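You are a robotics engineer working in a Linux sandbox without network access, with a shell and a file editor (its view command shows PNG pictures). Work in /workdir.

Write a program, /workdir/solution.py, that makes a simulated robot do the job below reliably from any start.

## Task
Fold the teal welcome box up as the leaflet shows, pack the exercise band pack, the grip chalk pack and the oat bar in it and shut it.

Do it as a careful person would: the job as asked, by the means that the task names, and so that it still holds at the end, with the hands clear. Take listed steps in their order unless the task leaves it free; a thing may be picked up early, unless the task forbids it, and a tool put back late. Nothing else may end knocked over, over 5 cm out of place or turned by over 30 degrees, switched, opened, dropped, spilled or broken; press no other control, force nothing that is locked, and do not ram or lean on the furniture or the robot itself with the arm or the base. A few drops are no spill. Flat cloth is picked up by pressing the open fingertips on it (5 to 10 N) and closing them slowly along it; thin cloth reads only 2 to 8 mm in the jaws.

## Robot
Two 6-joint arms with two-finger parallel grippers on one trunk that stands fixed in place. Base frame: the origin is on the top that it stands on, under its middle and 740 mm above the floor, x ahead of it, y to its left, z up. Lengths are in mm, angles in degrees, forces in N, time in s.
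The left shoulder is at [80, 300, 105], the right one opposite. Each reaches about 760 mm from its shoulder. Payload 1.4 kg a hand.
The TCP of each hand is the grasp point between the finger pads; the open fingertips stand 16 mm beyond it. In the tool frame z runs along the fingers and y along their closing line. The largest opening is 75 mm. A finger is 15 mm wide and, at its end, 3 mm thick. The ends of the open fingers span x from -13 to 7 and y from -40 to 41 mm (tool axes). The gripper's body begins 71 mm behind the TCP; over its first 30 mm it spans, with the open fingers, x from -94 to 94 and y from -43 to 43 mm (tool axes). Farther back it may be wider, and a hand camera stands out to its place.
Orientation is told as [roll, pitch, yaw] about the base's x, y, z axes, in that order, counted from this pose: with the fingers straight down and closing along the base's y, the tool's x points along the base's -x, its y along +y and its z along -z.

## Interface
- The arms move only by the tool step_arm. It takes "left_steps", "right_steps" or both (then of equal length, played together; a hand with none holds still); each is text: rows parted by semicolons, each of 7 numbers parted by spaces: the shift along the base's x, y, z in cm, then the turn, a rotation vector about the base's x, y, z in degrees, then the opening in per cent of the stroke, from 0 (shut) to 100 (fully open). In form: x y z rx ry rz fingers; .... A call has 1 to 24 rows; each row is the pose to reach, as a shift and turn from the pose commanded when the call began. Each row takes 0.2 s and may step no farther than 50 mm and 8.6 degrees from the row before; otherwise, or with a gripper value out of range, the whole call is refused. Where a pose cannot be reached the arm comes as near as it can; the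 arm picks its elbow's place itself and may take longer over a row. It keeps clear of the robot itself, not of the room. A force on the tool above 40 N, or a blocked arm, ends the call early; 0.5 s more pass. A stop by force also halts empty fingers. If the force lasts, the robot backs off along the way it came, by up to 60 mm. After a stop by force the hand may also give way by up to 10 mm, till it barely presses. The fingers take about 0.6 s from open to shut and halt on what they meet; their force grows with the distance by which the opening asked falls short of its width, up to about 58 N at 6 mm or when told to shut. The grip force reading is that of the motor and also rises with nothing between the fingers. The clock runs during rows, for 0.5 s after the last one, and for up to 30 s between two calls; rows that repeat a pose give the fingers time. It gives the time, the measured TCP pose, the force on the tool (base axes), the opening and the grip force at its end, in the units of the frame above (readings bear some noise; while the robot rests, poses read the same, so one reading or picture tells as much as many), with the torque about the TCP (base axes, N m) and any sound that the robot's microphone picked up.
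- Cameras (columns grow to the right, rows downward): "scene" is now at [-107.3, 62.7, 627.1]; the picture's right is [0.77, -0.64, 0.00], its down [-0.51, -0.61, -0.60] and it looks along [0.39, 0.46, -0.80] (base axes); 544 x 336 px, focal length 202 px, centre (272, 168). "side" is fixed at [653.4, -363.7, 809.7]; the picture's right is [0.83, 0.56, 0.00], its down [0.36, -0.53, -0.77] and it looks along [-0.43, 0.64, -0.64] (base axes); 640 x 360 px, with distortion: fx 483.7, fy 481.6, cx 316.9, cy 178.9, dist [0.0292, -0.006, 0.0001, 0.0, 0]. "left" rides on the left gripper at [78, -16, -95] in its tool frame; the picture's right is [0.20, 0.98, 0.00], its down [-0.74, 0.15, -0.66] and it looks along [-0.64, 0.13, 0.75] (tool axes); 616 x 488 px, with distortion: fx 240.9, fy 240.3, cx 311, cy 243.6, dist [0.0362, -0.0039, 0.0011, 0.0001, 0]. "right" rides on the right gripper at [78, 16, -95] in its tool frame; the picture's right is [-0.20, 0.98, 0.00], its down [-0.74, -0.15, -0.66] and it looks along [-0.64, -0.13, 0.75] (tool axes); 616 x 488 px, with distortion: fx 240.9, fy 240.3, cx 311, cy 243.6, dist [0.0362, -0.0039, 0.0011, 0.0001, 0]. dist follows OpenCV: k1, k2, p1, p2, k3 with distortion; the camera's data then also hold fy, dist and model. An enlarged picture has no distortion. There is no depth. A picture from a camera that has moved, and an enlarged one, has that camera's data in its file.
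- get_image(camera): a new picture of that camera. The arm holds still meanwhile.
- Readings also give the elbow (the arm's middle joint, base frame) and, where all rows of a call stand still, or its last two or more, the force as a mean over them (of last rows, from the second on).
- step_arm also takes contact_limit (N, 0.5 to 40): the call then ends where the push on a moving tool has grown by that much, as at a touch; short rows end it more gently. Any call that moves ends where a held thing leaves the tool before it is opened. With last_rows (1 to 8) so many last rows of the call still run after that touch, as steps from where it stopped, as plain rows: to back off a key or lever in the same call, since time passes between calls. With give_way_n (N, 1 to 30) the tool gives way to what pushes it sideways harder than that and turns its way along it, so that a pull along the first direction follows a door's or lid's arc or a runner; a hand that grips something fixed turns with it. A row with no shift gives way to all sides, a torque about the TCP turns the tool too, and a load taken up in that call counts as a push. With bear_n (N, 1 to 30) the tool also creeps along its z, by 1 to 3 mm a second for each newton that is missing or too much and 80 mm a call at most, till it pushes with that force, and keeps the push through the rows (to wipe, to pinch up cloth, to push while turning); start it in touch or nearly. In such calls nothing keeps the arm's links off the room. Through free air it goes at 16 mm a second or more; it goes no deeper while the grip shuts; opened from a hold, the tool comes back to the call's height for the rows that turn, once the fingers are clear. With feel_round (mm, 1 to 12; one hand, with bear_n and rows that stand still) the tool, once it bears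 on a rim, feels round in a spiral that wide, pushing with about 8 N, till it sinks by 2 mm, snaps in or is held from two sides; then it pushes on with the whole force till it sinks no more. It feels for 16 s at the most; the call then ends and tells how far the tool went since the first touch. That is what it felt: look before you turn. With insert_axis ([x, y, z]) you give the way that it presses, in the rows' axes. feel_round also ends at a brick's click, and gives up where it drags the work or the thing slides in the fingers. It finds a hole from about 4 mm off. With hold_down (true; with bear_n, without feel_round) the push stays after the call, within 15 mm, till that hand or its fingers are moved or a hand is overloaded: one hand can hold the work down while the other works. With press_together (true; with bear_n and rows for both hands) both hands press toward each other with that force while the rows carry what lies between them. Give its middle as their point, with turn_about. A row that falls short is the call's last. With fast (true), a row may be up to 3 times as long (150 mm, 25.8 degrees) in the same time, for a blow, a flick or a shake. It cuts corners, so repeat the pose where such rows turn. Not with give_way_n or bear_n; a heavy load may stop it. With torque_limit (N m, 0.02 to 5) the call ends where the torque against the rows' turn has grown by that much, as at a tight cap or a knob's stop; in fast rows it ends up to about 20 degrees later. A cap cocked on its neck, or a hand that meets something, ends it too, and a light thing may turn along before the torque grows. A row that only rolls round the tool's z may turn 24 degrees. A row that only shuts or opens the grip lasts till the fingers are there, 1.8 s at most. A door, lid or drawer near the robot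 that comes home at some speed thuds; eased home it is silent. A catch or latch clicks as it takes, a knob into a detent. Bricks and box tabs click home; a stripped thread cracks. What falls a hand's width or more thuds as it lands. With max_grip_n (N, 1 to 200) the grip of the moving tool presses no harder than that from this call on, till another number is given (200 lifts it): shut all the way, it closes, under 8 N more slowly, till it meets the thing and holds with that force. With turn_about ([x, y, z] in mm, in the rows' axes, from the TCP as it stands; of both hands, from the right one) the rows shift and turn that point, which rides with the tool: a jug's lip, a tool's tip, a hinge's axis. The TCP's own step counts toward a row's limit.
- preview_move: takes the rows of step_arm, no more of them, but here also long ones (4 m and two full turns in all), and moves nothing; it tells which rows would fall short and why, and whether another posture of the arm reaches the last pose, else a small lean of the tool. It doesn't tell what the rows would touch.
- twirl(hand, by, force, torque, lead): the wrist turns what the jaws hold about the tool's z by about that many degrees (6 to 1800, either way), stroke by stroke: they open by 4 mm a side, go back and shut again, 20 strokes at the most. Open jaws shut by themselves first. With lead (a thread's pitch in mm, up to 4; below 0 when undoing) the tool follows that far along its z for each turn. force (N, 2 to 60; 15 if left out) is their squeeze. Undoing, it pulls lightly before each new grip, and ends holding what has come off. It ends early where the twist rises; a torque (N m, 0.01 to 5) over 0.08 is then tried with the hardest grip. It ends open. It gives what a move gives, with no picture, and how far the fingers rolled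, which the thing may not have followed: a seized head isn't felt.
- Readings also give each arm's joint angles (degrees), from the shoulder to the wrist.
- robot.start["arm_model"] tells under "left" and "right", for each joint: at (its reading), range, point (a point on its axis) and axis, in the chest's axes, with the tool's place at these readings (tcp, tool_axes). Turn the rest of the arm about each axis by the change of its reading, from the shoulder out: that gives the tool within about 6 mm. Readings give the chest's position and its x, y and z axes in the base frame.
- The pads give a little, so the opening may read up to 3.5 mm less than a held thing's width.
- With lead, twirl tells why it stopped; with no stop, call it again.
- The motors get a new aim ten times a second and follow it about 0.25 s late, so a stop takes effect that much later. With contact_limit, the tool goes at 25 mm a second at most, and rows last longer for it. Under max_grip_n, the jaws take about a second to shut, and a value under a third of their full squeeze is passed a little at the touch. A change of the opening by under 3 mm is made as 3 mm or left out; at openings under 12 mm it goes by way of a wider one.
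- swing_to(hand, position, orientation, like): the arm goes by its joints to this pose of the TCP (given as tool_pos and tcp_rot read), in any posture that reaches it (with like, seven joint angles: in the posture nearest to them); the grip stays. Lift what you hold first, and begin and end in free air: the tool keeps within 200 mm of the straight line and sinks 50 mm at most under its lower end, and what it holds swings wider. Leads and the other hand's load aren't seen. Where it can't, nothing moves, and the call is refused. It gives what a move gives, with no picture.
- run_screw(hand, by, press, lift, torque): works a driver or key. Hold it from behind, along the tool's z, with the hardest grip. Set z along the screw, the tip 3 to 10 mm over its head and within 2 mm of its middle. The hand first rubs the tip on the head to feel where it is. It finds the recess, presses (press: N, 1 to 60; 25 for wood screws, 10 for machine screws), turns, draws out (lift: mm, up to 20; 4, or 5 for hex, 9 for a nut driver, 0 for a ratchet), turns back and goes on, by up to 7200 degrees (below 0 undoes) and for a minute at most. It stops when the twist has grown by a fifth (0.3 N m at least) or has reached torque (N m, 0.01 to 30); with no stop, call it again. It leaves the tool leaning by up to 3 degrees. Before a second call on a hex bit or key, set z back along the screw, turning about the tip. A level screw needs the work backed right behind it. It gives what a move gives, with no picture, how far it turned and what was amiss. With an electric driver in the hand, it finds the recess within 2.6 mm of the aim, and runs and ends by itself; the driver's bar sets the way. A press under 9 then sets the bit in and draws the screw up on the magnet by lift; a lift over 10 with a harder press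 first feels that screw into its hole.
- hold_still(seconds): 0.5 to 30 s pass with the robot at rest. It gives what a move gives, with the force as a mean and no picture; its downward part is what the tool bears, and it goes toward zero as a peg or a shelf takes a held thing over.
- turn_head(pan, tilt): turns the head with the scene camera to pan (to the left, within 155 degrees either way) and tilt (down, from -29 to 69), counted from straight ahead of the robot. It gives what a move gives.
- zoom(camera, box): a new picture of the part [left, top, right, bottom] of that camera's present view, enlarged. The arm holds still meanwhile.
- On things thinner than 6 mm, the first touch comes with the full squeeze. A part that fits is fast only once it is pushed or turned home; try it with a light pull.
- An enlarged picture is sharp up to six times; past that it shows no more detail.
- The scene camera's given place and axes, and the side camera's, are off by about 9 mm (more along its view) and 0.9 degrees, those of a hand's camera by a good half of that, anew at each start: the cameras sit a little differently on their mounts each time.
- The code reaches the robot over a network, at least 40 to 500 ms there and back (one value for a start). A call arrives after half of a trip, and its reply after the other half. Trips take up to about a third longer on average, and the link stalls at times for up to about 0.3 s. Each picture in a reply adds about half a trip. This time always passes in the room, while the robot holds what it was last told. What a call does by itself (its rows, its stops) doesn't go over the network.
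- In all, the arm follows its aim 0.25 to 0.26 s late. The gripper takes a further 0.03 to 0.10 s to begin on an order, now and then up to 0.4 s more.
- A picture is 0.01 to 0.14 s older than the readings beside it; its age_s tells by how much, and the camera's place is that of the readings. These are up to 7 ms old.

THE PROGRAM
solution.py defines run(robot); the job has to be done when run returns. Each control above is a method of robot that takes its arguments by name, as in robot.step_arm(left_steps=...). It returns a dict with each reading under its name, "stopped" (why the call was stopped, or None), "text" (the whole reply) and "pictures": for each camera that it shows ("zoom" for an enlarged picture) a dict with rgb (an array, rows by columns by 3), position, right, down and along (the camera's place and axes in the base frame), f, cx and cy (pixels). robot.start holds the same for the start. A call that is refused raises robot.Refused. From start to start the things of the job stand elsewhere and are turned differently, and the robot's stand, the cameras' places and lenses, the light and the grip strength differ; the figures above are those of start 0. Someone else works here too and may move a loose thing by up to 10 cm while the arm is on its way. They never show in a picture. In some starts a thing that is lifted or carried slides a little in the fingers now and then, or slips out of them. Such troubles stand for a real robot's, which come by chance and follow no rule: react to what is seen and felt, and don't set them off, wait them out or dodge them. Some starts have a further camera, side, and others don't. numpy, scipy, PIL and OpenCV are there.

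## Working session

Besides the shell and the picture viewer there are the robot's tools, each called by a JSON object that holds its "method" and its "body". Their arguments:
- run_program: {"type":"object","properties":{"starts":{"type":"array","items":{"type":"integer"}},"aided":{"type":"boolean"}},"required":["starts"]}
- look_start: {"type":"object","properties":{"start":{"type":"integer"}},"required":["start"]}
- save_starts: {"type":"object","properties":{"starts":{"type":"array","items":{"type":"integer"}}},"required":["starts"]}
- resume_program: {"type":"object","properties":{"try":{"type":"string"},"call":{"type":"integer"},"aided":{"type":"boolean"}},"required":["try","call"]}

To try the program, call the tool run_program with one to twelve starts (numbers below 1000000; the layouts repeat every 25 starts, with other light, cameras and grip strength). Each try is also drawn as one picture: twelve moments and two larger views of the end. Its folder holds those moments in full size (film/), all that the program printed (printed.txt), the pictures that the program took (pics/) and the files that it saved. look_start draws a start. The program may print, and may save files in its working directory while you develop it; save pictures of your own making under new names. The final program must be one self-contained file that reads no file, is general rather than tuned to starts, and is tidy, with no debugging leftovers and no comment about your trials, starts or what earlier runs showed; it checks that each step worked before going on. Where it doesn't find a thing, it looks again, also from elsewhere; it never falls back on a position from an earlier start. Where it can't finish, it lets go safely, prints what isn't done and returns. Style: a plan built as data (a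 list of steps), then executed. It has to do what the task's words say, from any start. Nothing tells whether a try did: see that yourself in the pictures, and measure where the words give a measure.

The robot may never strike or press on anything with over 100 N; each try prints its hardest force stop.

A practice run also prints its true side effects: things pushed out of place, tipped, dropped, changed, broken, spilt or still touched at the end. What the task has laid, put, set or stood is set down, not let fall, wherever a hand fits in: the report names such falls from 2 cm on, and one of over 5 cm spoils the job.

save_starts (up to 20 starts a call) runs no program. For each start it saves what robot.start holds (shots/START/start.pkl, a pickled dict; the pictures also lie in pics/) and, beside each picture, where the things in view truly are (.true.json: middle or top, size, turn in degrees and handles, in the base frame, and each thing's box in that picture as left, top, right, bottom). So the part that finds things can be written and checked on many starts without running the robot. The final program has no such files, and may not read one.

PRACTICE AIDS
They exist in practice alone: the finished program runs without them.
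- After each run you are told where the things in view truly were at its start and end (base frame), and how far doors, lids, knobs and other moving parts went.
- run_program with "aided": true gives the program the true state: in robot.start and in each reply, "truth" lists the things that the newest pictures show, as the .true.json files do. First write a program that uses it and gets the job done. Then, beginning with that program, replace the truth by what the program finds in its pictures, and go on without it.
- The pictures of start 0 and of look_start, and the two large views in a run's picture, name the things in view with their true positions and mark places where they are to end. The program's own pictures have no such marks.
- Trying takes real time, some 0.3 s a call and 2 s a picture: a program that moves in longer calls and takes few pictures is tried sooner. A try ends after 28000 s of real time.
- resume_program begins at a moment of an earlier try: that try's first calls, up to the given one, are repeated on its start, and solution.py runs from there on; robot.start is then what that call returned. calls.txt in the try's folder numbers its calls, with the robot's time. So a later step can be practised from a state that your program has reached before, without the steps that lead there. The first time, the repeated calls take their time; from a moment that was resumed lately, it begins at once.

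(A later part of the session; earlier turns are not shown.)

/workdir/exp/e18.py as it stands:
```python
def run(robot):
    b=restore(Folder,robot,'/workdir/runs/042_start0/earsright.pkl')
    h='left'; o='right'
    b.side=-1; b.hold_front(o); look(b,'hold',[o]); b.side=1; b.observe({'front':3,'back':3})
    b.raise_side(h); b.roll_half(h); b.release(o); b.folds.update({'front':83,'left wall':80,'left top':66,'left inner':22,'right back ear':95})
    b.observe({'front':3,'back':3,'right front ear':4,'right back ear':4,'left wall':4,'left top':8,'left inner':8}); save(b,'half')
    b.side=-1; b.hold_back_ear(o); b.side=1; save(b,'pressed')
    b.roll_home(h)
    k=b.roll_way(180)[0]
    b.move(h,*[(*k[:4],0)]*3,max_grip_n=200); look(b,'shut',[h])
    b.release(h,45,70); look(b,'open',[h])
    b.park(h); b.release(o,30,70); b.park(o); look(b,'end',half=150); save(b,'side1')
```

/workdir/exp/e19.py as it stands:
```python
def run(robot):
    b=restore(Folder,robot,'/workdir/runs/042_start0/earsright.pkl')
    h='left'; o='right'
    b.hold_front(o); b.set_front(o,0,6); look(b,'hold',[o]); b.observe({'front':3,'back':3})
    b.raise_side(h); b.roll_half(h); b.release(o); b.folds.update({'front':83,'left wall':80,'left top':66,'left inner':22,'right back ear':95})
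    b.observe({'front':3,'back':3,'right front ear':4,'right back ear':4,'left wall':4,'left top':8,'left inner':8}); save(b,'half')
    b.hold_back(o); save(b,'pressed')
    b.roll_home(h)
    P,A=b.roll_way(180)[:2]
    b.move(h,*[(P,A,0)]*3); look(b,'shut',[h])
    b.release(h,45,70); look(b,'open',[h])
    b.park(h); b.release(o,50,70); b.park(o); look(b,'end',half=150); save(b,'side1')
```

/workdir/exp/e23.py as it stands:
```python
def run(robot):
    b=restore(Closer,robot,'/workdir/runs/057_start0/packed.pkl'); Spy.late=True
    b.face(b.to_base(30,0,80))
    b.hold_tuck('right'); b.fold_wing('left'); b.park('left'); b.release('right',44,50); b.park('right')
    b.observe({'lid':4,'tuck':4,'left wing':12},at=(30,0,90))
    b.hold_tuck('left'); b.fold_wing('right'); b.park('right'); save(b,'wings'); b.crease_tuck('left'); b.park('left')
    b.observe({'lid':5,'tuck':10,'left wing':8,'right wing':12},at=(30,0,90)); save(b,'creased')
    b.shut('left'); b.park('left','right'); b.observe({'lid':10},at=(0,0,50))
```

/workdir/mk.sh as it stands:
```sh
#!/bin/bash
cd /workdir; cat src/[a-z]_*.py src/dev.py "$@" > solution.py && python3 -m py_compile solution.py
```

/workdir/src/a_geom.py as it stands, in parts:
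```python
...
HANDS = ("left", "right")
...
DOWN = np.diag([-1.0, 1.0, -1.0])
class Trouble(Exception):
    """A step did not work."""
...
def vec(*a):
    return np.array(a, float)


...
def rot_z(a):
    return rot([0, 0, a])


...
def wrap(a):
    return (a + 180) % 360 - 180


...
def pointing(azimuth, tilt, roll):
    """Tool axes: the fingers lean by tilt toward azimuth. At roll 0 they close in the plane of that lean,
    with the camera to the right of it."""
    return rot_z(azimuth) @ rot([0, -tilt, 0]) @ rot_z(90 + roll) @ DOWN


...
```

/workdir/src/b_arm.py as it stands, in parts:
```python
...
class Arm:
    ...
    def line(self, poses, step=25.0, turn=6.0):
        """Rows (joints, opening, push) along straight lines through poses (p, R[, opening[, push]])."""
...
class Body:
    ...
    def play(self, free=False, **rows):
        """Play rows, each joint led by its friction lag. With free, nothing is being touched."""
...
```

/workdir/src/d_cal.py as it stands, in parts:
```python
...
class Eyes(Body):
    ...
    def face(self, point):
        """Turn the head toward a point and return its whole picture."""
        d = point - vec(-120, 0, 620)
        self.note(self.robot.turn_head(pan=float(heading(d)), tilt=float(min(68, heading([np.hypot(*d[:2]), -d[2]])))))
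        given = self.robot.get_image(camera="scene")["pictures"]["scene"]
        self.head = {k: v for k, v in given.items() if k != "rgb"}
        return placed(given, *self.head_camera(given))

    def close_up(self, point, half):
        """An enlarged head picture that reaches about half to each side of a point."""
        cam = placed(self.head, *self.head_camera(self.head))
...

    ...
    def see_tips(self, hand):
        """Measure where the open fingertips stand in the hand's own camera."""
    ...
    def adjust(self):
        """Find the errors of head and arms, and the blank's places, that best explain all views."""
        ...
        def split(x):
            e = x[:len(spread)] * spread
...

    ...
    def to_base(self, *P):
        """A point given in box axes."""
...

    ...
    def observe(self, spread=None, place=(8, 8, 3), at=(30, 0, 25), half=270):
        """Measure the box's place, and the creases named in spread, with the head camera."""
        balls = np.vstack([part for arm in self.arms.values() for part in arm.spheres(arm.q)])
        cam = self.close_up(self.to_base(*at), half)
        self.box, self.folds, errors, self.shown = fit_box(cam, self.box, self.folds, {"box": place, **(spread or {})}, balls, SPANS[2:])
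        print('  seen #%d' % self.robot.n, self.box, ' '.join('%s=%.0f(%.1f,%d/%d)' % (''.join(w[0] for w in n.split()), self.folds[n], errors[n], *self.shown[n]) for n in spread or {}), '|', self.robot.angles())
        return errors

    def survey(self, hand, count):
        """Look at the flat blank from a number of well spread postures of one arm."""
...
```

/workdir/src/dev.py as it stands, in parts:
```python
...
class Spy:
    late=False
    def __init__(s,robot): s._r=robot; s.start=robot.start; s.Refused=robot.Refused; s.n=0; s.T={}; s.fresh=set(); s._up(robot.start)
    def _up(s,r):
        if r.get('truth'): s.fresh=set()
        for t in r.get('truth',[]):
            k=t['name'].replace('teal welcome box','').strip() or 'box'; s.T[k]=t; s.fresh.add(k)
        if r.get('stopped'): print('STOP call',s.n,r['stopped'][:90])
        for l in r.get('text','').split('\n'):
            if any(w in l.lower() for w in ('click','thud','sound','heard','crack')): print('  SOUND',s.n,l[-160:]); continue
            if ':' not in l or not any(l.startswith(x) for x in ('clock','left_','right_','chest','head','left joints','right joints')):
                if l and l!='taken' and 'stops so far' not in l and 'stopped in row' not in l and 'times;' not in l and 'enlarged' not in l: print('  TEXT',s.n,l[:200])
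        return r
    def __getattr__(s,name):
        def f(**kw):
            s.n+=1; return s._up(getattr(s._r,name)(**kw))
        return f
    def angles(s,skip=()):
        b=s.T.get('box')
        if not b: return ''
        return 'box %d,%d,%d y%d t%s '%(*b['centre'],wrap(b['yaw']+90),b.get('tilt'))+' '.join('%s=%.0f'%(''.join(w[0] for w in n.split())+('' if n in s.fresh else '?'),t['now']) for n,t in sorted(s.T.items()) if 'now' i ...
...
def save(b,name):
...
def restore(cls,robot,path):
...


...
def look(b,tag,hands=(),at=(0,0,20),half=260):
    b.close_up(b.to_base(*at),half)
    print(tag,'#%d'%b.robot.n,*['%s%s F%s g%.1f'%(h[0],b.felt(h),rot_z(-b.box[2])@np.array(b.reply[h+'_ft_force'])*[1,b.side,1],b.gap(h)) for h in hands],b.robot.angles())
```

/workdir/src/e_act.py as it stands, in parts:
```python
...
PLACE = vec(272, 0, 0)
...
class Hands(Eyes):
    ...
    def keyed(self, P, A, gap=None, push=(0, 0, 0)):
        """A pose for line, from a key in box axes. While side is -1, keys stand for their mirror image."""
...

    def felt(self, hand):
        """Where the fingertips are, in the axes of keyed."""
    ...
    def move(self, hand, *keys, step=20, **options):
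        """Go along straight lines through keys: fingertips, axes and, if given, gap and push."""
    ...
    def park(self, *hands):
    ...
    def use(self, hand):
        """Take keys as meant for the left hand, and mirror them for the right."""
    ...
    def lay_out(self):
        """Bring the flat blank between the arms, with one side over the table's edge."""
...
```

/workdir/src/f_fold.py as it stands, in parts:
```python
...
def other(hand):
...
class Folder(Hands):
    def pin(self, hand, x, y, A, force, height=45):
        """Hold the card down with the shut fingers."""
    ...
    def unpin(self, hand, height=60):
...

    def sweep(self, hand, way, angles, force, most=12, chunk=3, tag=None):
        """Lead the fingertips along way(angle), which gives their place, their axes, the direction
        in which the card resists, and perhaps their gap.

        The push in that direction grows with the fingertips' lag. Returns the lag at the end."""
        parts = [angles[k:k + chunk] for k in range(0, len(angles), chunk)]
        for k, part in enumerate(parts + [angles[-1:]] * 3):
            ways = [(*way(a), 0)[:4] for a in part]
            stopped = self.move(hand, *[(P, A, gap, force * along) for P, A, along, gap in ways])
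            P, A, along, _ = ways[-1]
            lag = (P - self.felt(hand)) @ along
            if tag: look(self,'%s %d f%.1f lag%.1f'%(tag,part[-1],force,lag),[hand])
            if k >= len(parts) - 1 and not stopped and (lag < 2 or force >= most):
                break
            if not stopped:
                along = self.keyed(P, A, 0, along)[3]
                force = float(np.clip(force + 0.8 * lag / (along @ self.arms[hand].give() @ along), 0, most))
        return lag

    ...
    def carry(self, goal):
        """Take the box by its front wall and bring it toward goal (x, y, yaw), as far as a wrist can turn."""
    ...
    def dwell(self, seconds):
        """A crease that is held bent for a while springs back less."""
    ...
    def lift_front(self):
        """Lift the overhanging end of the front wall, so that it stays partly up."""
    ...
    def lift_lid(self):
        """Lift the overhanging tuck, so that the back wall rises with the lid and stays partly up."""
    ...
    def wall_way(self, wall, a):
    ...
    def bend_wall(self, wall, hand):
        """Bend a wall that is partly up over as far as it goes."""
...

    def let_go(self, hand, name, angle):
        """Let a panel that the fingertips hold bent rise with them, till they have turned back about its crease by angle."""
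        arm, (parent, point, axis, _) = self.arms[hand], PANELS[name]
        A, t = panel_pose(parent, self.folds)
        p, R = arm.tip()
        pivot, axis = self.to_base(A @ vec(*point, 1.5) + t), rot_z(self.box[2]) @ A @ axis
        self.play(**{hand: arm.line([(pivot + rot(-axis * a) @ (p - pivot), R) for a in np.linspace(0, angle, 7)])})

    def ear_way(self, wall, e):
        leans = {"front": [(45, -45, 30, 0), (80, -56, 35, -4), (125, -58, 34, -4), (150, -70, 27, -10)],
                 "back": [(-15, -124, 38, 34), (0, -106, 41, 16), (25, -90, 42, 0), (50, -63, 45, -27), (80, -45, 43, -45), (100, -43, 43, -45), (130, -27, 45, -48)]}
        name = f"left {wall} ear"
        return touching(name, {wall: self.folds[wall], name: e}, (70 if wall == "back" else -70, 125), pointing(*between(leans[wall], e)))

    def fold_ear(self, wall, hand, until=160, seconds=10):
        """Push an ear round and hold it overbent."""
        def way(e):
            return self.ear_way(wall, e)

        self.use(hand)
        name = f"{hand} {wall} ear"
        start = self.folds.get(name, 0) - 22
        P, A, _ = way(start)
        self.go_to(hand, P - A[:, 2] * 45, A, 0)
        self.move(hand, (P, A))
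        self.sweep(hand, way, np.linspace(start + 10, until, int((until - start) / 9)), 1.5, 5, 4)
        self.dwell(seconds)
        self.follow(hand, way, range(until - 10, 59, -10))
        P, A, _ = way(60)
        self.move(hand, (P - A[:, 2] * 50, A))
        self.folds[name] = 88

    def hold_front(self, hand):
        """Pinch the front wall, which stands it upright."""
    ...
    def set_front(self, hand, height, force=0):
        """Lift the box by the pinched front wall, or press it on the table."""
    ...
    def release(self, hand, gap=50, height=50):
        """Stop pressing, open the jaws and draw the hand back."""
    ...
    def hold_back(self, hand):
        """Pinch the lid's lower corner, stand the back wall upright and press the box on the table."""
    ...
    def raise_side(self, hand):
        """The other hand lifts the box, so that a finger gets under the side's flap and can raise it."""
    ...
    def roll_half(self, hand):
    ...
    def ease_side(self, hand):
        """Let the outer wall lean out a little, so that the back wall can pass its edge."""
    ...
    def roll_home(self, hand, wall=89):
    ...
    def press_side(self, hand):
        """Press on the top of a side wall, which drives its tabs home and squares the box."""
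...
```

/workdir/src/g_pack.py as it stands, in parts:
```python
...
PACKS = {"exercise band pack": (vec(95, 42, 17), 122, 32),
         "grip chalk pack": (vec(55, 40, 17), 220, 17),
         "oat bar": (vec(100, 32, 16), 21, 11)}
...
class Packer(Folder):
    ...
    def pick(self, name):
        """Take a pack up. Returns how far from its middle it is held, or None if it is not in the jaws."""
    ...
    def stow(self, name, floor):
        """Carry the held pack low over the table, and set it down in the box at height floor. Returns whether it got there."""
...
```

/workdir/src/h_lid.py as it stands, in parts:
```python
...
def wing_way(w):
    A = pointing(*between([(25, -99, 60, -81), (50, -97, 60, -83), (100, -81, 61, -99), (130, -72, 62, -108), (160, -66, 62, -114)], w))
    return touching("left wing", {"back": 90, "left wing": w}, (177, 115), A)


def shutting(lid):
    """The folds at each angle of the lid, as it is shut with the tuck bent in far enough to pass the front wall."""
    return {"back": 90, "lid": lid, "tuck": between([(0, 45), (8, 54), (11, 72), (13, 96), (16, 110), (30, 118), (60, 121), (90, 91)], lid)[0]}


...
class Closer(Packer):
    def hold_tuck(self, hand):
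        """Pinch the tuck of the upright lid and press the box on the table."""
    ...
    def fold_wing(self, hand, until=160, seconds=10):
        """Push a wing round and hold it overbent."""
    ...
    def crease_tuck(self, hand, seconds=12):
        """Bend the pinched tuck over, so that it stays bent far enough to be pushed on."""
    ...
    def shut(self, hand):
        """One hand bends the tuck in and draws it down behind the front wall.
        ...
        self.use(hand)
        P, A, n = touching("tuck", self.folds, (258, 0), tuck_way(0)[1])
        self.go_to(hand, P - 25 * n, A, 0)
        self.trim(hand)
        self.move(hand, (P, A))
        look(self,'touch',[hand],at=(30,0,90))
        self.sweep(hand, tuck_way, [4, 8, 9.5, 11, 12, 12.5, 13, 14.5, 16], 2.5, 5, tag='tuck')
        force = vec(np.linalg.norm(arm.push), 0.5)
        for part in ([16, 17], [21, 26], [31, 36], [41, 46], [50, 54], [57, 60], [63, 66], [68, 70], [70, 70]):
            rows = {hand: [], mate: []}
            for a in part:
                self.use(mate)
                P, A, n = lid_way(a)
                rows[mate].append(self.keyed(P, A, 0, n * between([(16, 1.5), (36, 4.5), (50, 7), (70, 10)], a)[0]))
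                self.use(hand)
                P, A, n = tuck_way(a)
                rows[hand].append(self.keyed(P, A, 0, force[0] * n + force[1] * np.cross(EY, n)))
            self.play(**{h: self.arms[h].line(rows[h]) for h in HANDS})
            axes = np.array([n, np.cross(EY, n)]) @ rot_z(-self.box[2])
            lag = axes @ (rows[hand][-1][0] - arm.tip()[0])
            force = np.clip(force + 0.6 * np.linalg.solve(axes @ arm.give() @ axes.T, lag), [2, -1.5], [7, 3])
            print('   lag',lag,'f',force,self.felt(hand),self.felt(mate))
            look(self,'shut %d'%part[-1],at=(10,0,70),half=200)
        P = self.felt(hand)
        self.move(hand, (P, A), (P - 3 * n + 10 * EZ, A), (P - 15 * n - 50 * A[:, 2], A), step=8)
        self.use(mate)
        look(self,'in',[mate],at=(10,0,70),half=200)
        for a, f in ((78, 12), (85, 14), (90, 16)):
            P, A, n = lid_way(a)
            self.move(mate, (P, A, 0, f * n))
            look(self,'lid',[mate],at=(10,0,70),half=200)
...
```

View /workdir/tmp/m.png

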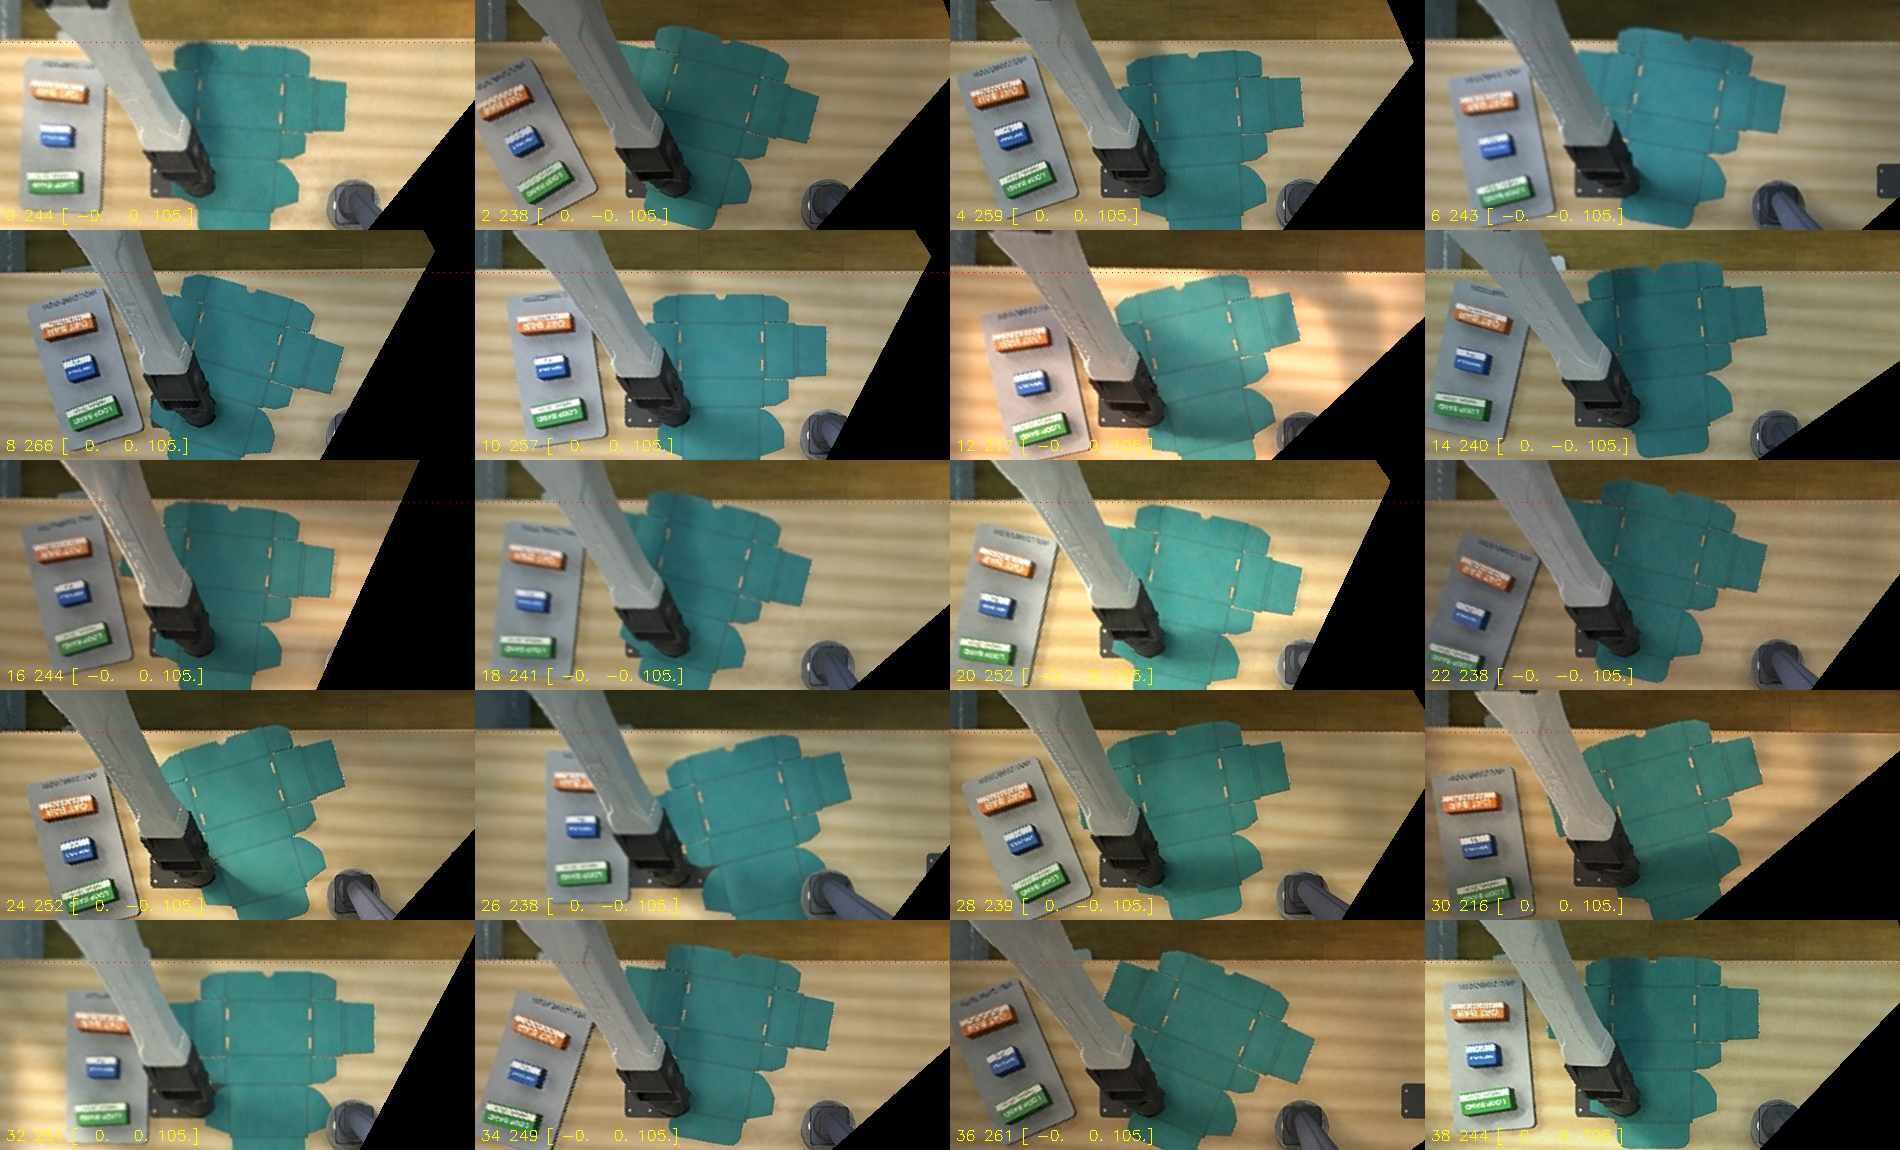

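```bash
cd /workdir && ls old exp; grep -n -A8 "def let_up" runs/040_start0/solution.py old/* 2>/dev/null | head -30; ls runs/040_start0; cat runs/040_start0/printed.txt | tail -50; cat exp/e20.py exp/e21.py
```

```text
exp:
e1.py
e10.py
e11.py
e12.py
e13.py
e14.py
e15.py
e16.py
e17.py
e18.py
e19.py
e2.py
e20.py
e21.py
e22.py
e23.py
e24.py
e3.py
e4.py
e5.py
e6.py
e7.py
e8.py
e9.py

old:
src_060
src_v1
runs/040_start0/solution.py:1083:    def let_up(self, wall, hand):
runs/040_start0/solution.py-1084-        P, *lean = self.wall_way(wall, 55)[0][:5]
runs/040_start0/solution.py-1085-        self.move(hand, *[self.wall_way(wall, a)[0] for a in range(135, 54, -10)], (P * [1.4, 1, 1.2], *lean))
runs/040_start0/solution.py-1086-        self.folds[wall] = 80
runs/040_start0/solution.py-1087-
runs/040_start0/solution.py-1088-import pickle, os
runs/040_start0/solution.py-1089-np.set_printoptions(suppress=True, precision=1, linewidth=200)
runs/040_start0/solution.py-1090-class Spy:
runs/040_start0/solution.py-1091-    def __init__(s,robot): s._r=robot; s.start=robot.start; s.Refused=robot.Refused; s.n=0; s.T={}; s.fresh=set(); s._up(robot.start)
calls.txt
film
film.png
pics
printed.txt
solution.py
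walls.pkl
pin #90 r[ 8.6  4.3 -1. ] F[ 0.9 -1.3 19.4] g0.0 box 307,61,1 y-92 t0 
front 15 f3.0 lag1.1 #94 l[-100.6   66.1    4.6] F[ 0.7  0.5 -6.6] g0.0 box 307,61,2 y-92 t0 fw=15
front 33 f3.2 lag2.0 #96 l[-95.2  65.9  18.5] F[-0.9 -0.5 -6. ] g0.0 box 307,61,2 y-92 t0 fw=30
front 51 f3.5 lag1.8 #98 l[-86.2  66.5  31.3] F[-3.2  1.5 -5.2] g0.0 box 307,61,2 y-92 t0 fw=47
front 69 f3.8 lag1.5 #100 l[-75.   65.9  39.7] F[-5.1  4.4 -4.9] g0.0 box 307,61,1 y-93 t0 fw=64
front 87 f4.1 lag-0.8 #102 l[-59.9  66.4  44.9] F[-6.2  3.4 -3.1] g0.0 box 307,61,1 y-93 t0 fw=84
front 105 f3.8 lag-0.4 #104 l[-46.8  66.4  44.3] F[-5.1  3.5 -1. ] g0.0 box 307,61,1 y-93 t0 fw=101
front 117 f3.7 lag-0.8 #106 l[-37.7  66.7  41.5] F[-5.   1.9 -0.5] g0.0 box 307,61,1 y-93 t0 fw=114
rest #108 r[ 8.6  3.6 -0.9] F[-1.2  0.2 18.9] g0.0 box 307,61,1 y-93 t0 fw=57
front 63 f3.0 lag-5.2 #111 l[-73.6  16.6  42.7] F[-3.4  3.5 -1.2] g0.0 box 307,61,1 y-93 t0 fw=68
front 81 f1.8 lag-2.1 #113 l[-62.2  17.9  46.1] F[-3.5  2.8 -1.8] g0.0 box 307,61,1 y-93 t0 fw=83
front 99 f1.0 lag1.7 #115 l[-51.1  18.4  46.1] F[-4.   3.3  0.4] g0.0 box 307,61,1 y-93 t0 fw=97
front 117 f2.1 lag0.7 #117 l[-36.3  18.2  41.3] F[-3.7  2.8  1.7] g0.0 box 307,61,1 y-93 t0 fw=116
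front 135 f2.6 lag1.7 #119 l[-25.9  17.7  35.3] F[-4.6 -0.4  3.7] g0.0 box 307,61,1 y-93 t0 fw=132
hold #123 l[-30.6  18.2  26.4] F[-0.8 -0.5  6.1] g0.0 box 307,61,2 y-93 t0 fw=135
lid 12 f1.0 lag-1.5 #127 r[244.5  64.5  57.8] F[ 1.8 -0.  -2.4] g0.0 box 307,61,3 y-93 t1 bw=10 fw=137 lfe=-3 l=8 rfe=-3 tf=2
lid 30 f0.8 lag-0.4 #129 r[218.9  64.2 115.4] F[ 1.7  1.3 -2. ] g0.0 box 306,61,5 y-93 t3 bw=20 fw=139 lfe=-5 l=13 rfe=-5 tf=4
lid 48 f0.7 lag2.9 #131 r[173.7  65.  156.7] F[ 0.8  0.8 -2.5] g0.0 box 306,60,7 y-93 t6 bw=35 fw=140 lfe=-8 l=13 rfe=-8 tf=4
lid 66 f1.3 lag-0.8 #133 r[115.   63.4 188.9] F[ 1.9 -0.4 -1.8] g0.0 box 306,60,8 y-93 t7 bw=55 fw=140 lfe=-8 l=12 rfe=-8 tf=4
lid 84 f1.0 lag0.4 #135 r[ 55.3  63.5 197.1] F[ 2.8 -3.6 -2.3] g0.0 box 307,59,7 y-92 t5 bw=76 fw=139 lfe=-7 l=11 rfe=-7 tf=4
lid 102 f1.2 lag-1.1 #137 r[ -5.6  63.  184.9] F[ 3.5 -3.3 -1.9] g0.0 box 307,59,5 y-92 t4 bw=98 fw=138 lfe=-5 l=10 rfe=-5 tf=3
lid 114 f0.7 lag-1.5 #139 r[-42.6  62.7 168.1] F[ 4.5 -3.  -1.2] g0.0 box 307,59,3 y-92 t1 bw=112 fw=136 lfe=-4 l=9 rfe=-4 tf=3
rest #142 l[-33.8  18.1  19.7] F[-2.2 -0.   6.2] g0.0 box 306,58,2 y-92 t0 bw=59 fw=136 lfe=-3 rfe=-3
back 63 f3.0 lag-6.1 #145 r[75.4  0.8 48.3] F[ 1.2  0.6 -2.7] g0.0 box 306,58,2 y-92 t0 bw=68 fw=136 lfe=-3 rfe=-3
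back 81 f1.6 lag-0.9 #147 r[64.   1.6 48.4] F[ 1.2  0.6 -1.7] g0.0 box 306,58,2 y-92 t0 bw=80 fw=136 lfe=-3 rfe=-3
back 99 f1.3 lag0.2 #149 r[49.7  1.2 48.4] F[ 3.1 -1.8  0.6] g0.0 box 306,58,2 y-92 t0 bw=98 fw=136 lfe=-3 rfe=-3
back 117 f1.4 lag2.1 #151 r[36.9  1.4 44.7] F[ 3.7 -2.7  0.8] g0.0 box 306,58,1 y-92 t0 bw=114 fw=136 lfe=-3 rfe=-3
back 135 f2.9 lag-0.1 #153 r[22.5  0.5 35.1] F[ 3.4 -2.5  2.6] g0.0 box 306,58,1 y-92 t0 bw=135 fw=136 lfe=-3 rfe=-3
held #155 l[-33.9  17.5  19.3] F[-2.1 -0.7  6.5] g0.0 r[22.6  0.  34.3] F[ 3.5 -2.7  1.8] g0.0 box 306,58,1 y-92 t0 bw=135 fw=136 lfe=-3 rfe=-3
  seen #160 [296.   29.6 -97.1] f=83(0.3,36/36) b=76(0.4,1/1) l=1(0.5,3/4) t=1(0.5,44/47) | box 300,34,2 y-97 t0 bw=76 fw=83
CHECKPOINT walls call 160
def run(robot):
    b=restore(Folder,robot,'/workdir/runs/050_start0/side1.pkl')
    h='right'; o='left'
    b.hold_front(o); b.set_front(o,0,6); b.observe({'front':3,'back':3})
    b.raise_side(h); b.roll_half(h); save(b,'half'); b.roll_home(h); b.release(o,44,70); b.park(o); b.press_side(h); b.park(h)
    look(b,'end',half=150)
    b.observe({'front':3,'back':3,'lid':3}); save(b,'side2')
def run(robot):
    b=Folder(Spy(robot)); L=b.arms['left']
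    b.play(free=True,left=L.line([(vec(240,335,110),rot_z(30)@DOWN)]))
    b.park('left')
    b.face(vec(130,540,10)); b.close_up(vec(130,540,10),260)
    for x in (60,190):
        b.go('left',vec(x,540,85),leaning(0,0,-90),100); b.hand_view('left')
```

```bash
cd /workdir && python3 - <<'E'
import re
s=open('src/f_fold.py').read()
s=s.replace("most=12, chunk=3, tag=None):","most=12, chunk=3):")
s=s.replace("""            if tag: look(self,'%s %d f%.1f lag%.1f'%(tag,part[-1],force,lag),[hand])""","""            look(self,'sweep %d f%.1f lag%.1f'%(part[-1],force,lag),[hand])""")
s=re.sub(r", tag='\w+'","",s)
old=s[s.index('    def let_go(self'):s.index('    def ear_way(self')]
new='''    def let_up(self, **walls):
        """Let the walls that the hands hold bent rise again."""
        rows = {}
        for hand, wall in walls.items():
            P, A, _ = self.wall_way(wall, 55)
            keys = [(self.felt(hand), self.wall_way(wall, 135)[1])] + [self.wall_way(wall, a)[:2] for a in range(125, 54, -10)]
            rows[hand] = self.arms[hand].line([self.keyed(*key) for key in keys + [(P * [1.4, 1, 1.2], A)]])
            self.folds[wall] = 80
        self.play(**rows)

'''
s=s.replace(old,new)
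open('src/f_fold.py','w').write(s)
s=open('src/h_lid.py').read()
s=re.sub(r", tag='\w+'","",s)
s=s.replace("(30, 118), (60, 121), (90, 91)]","(30, 117), (64, 118), (90, 92)]").replace("[63, 66], [68, 70], [70, 70])","[63, 66], [68, 70], [72, 72])")
s=s.replace("            print('   lag',lag,'f',force,self.felt(hand),self.felt(mate))\n","")
s=s.replace("look(self,'shut %d'%part[-1],at=(10,0,70),half=200)","look(self,'shut %d lag %s f %s'%(part[-1],lag,force),[hand,mate],at=(10,0,70),half=200)")
open('src/h_lid.py','w').write(s)
s=open('src/d_cal.py').read()
s=s.replace("""print('  seen #%d' % self.robot.n, self.box, ' '.join('%s=%.0f(%.1f,%d/%d)' % (''.join(w[0] for w in n.split()), self.folds[n], errors[n], *self.shown[n]) for n in spread or {}), '|', self.robot.angles())""","seen(self, spread, errors)")
open('src/d_cal.py','w').write(s)
s=open('src/dev.py').read()
s=s.replace("""    b.close_up(b.to_base(*at),half)
    print(tag""","""    if Spy.verbose: b.close_up(b.to_base(*at),half)
    print('   ',tag""").replace("for h in hands],b.robot.angles())","for h in hands],b.robot.angles() if Spy.verbose else '')").replace("    late=False\n","    late=False; verbose=False\n")
s+='''
def seen(b,spread,errors):
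    print('  seen #%d' % b.robot.n, b.box, '%d/%d'%tuple(np.sum(list(b.shown.values()),0)), ' '.join('%s=%.0f(%.1f,%d/%d)' % (''.join(w[0] for w in n.split()), b.folds[n], errors[n], *b.shown[n]) for n in spread or {}), '|', b.robot.angles())
def items(b): return ' '.join('%s%s %s y%d t%d'%(n[:5],'' if n in b.robot.fresh else '?',np.array(t['centre']),t['yaw'],t['tilt']) for n,t in b.robot.T.items() if n in PACKS)
def devrun(robot,first=0,last=99,path=None):
    import traceback,time
    b=restore(Job,robot,'/workdir/runs/'+path) if path else Job(Spy(robot))
    log=[]
    for k,(what,action,*args) in list(enumerate(PLAN))[first:last+1]:
        print('STEP',k,what,'t=%d'%b.reply['clock'],'cpu=%d'%time.process_time())
        try: b.attempt(action,*args)
        except Exception as e:
            print(traceback.format_exc()[-900:]); log.append('FAILED %d %s: %s'%(k,what,e)); save(b,'fail'); b.close_up(b.to_base(0,0,30),250); break
        finally: log.append('%d#%d %s'%(k,b.robot.n,b.robot.angles()[:21]))
        save(b,'s%d'%k)
    print(' '*3000); print(' | '.join(log[-4:])); print(b.robot.angles(),items(b))
'''
open('src/dev.py','w').write(s)
E
cat > src/i_job.py <<'E'


# ------------------------------------------------------------------ the plan

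class Job(Closer):
    def attempt(self, action, *args):
        action(self, *args)

    def set_out(self):
        self.play(free=True, left=self.arms["left"].line([(vec(240, 420, 110), rot_z(30) @ DOWN)]),
                  right=self.arms["right"].line([(vec(250, -330, 85), rot_z(60) @ DOWN)]))
        self.lay_out()

    def calibrate(self):
        for h in HANDS:
            self.play(**{h: [(self.arms[h].aim, 100, np.zeros(3))] * 3})
            print('tips', self.see_tips(h))
        for h in HANDS:
            self.survey(h, 7)
            self.park(h)
        self.lay_out()
        print(self.box, self.head_err, *[a.err for a in self.arms.values()], len(self.views), self.adjust().cost, sep='\n')

    def stand_walls(self):
        self.use("left")
        self.pin("right", 5, 10, pointing(180, 45, 180), 20)
        self.lift_front()
        self.bend_wall("front", "left")
        P, A = self.felt("left"), self.wall_way("front", 135)[1]
        self.move("left", (P, A, 0, vec(4, 0, -6)))
        self.unpin("right")
        self.move("left", (P, A, 0, vec(4, 0, -11)))
        self.lift_lid()
        self.bend_wall("back", "right")
        self.dwell(25)
        self.let_up(left="front", right="back")
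        self.park(*HANDS)
        self.observe({"front": 8, "back": 8, "lid": 8, "tuck": 5})

    def turn_box(self):
        for _ in range(4):
            if (np.abs(wrap(self.box - PLACE)) < [12, 20, 7]).all():
                return
            self.carry(PLACE)
            self.face(self.to_base(30, 0, 0))
            self.observe({"front": 5, "back": 5, "lid": 3, "tuck": 3}, (15, 15, 6))
        raise Trouble("the box does not come into place")

    def fold_ears(self, hand):
        self.use(other(hand))
        self.pin(other(hand), 0, 30, pointing(-90, 28, -90), 18)
        for wall in ("back", "front"):
            self.fold_ear(wall, hand)
            self.observe({"front": 4, "back": 4, f"{hand} {wall} ear": 15})
        self.park(hand)
        self.unpin(other(hand))
        self.park(other(hand))
        self.observe({"front": 4, "back": 4, hand + " front ear": 8, hand + " back ear": 8})

    def close_side(self, hand):
        mate = other(hand)
        self.hold_front(mate)
        self.set_front(mate, 0, 6)
        self.observe({"front": 3, "back": 3})
        self.raise_side(hand)
        self.roll_half(hand)
        if mate + " wall" in self.folds:
            self.roll_home(hand)
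        else:
            self.ease_side(hand)
            self.release(mate)
            self.folds.update({"front": 83, hand + " wall": 80, hand + " top": 66, hand + " inner": 22})
            self.observe({"front": 4, "back": 4, "lid": 3})
            self.hold_back(mate)
            self.roll_home(hand, 74)
        self.release(mate, 46, 70)
        self.park(mate)
        self.heard = ""
        self.press_side(hand)
        self.park(hand)
        self.observe({"front": 3, "back": 3, "lid": 3})

    def put_in(self, name):
        floor = 3 + sum(PACKS[n][0][2] for n in list(PACKS)[:list(PACKS).index(name)])
        if self.pick(name) is None:
            raise Trouble("not picked")
        print(items(self))
        self.observe()
        if not self.stow(name, floor):
            raise Trouble("not stowed")

    def fold_wings(self):
        self.park("left")
        self.face(self.to_base(30, 0, 80))
        self.observe({"lid": 3, "tuck": 3}, at=(30, 0, 90))
        print(items(self))
        self.hold_tuck("right")
        self.fold_wing("left")
        self.park("left")
        self.release("right", 44, 50)
        self.park("right")
        self.observe({"lid": 4, "tuck": 4, "left wing": 12}, at=(30, 0, 90))
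        self.hold_tuck("left")
        self.fold_wing("right")
        self.park("right")
        self.crease_tuck("left")
        self.park("left")
        self.observe({"lid": 5, "tuck": 10, "left wing": 8, "right wing": 12}, at=(30, 0, 90))

    def shut_lid(self):
        self.shut("left")
        self.folds.update(lid=50, tuck=60)
        self.park(*HANDS)
        self.folds.update(lid=90, tuck=90)
        self.observe({"lid": 10}, at=(0, 0, 50), half=180)


PLAN = [("lay the blank out", Job.set_out),
        ("measure the arms", Job.calibrate),
        ("stand the front and back walls up", Job.stand_walls),
        ("turn the box", Job.turn_box),
        *[(f"fold the {h} ears in", Job.fold_ears, h) for h in HANDS],
        *[(f"roll the {h} wall over", Job.close_side, h) for h in HANDS],
        *[(f"pack the {name}", Job.put_in, name) for name in PACKS],
        ("fold the wings and the tuck in", Job.fold_wings),
        ("shut the lid", Job.shut_lid)]
E
cat > exp/full.py <<'E'
def run(robot):
    devrun(robot)
E
grep -n "observe" exp/e19.py exp/e18.py; ./mk.sh exp/full.py
```

```text
exp/e19.py:4:    b.hold_front(o); b.set_front(o,0,6); look(b,'hold',[o]); b.observe({'front':3,'back':3})
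exp/e19.py:6:    b.observe({'front':3,'back':3,'right front ear':4,'right back ear':4,'left wall':4,'left top':8,'left inner':8}); save(b,'half')
exp/e18.py:4:    b.side=-1; b.hold_front(o); look(b,'hold',[o]); b.side=1; b.observe({'front':3,'back':3})
exp/e18.py:6:    b.observe({'front':3,'back':3,'right front ear':4,'right back ear':4,'left wall':4,'left top':8,'left inner':8}); save(b,'half')
```

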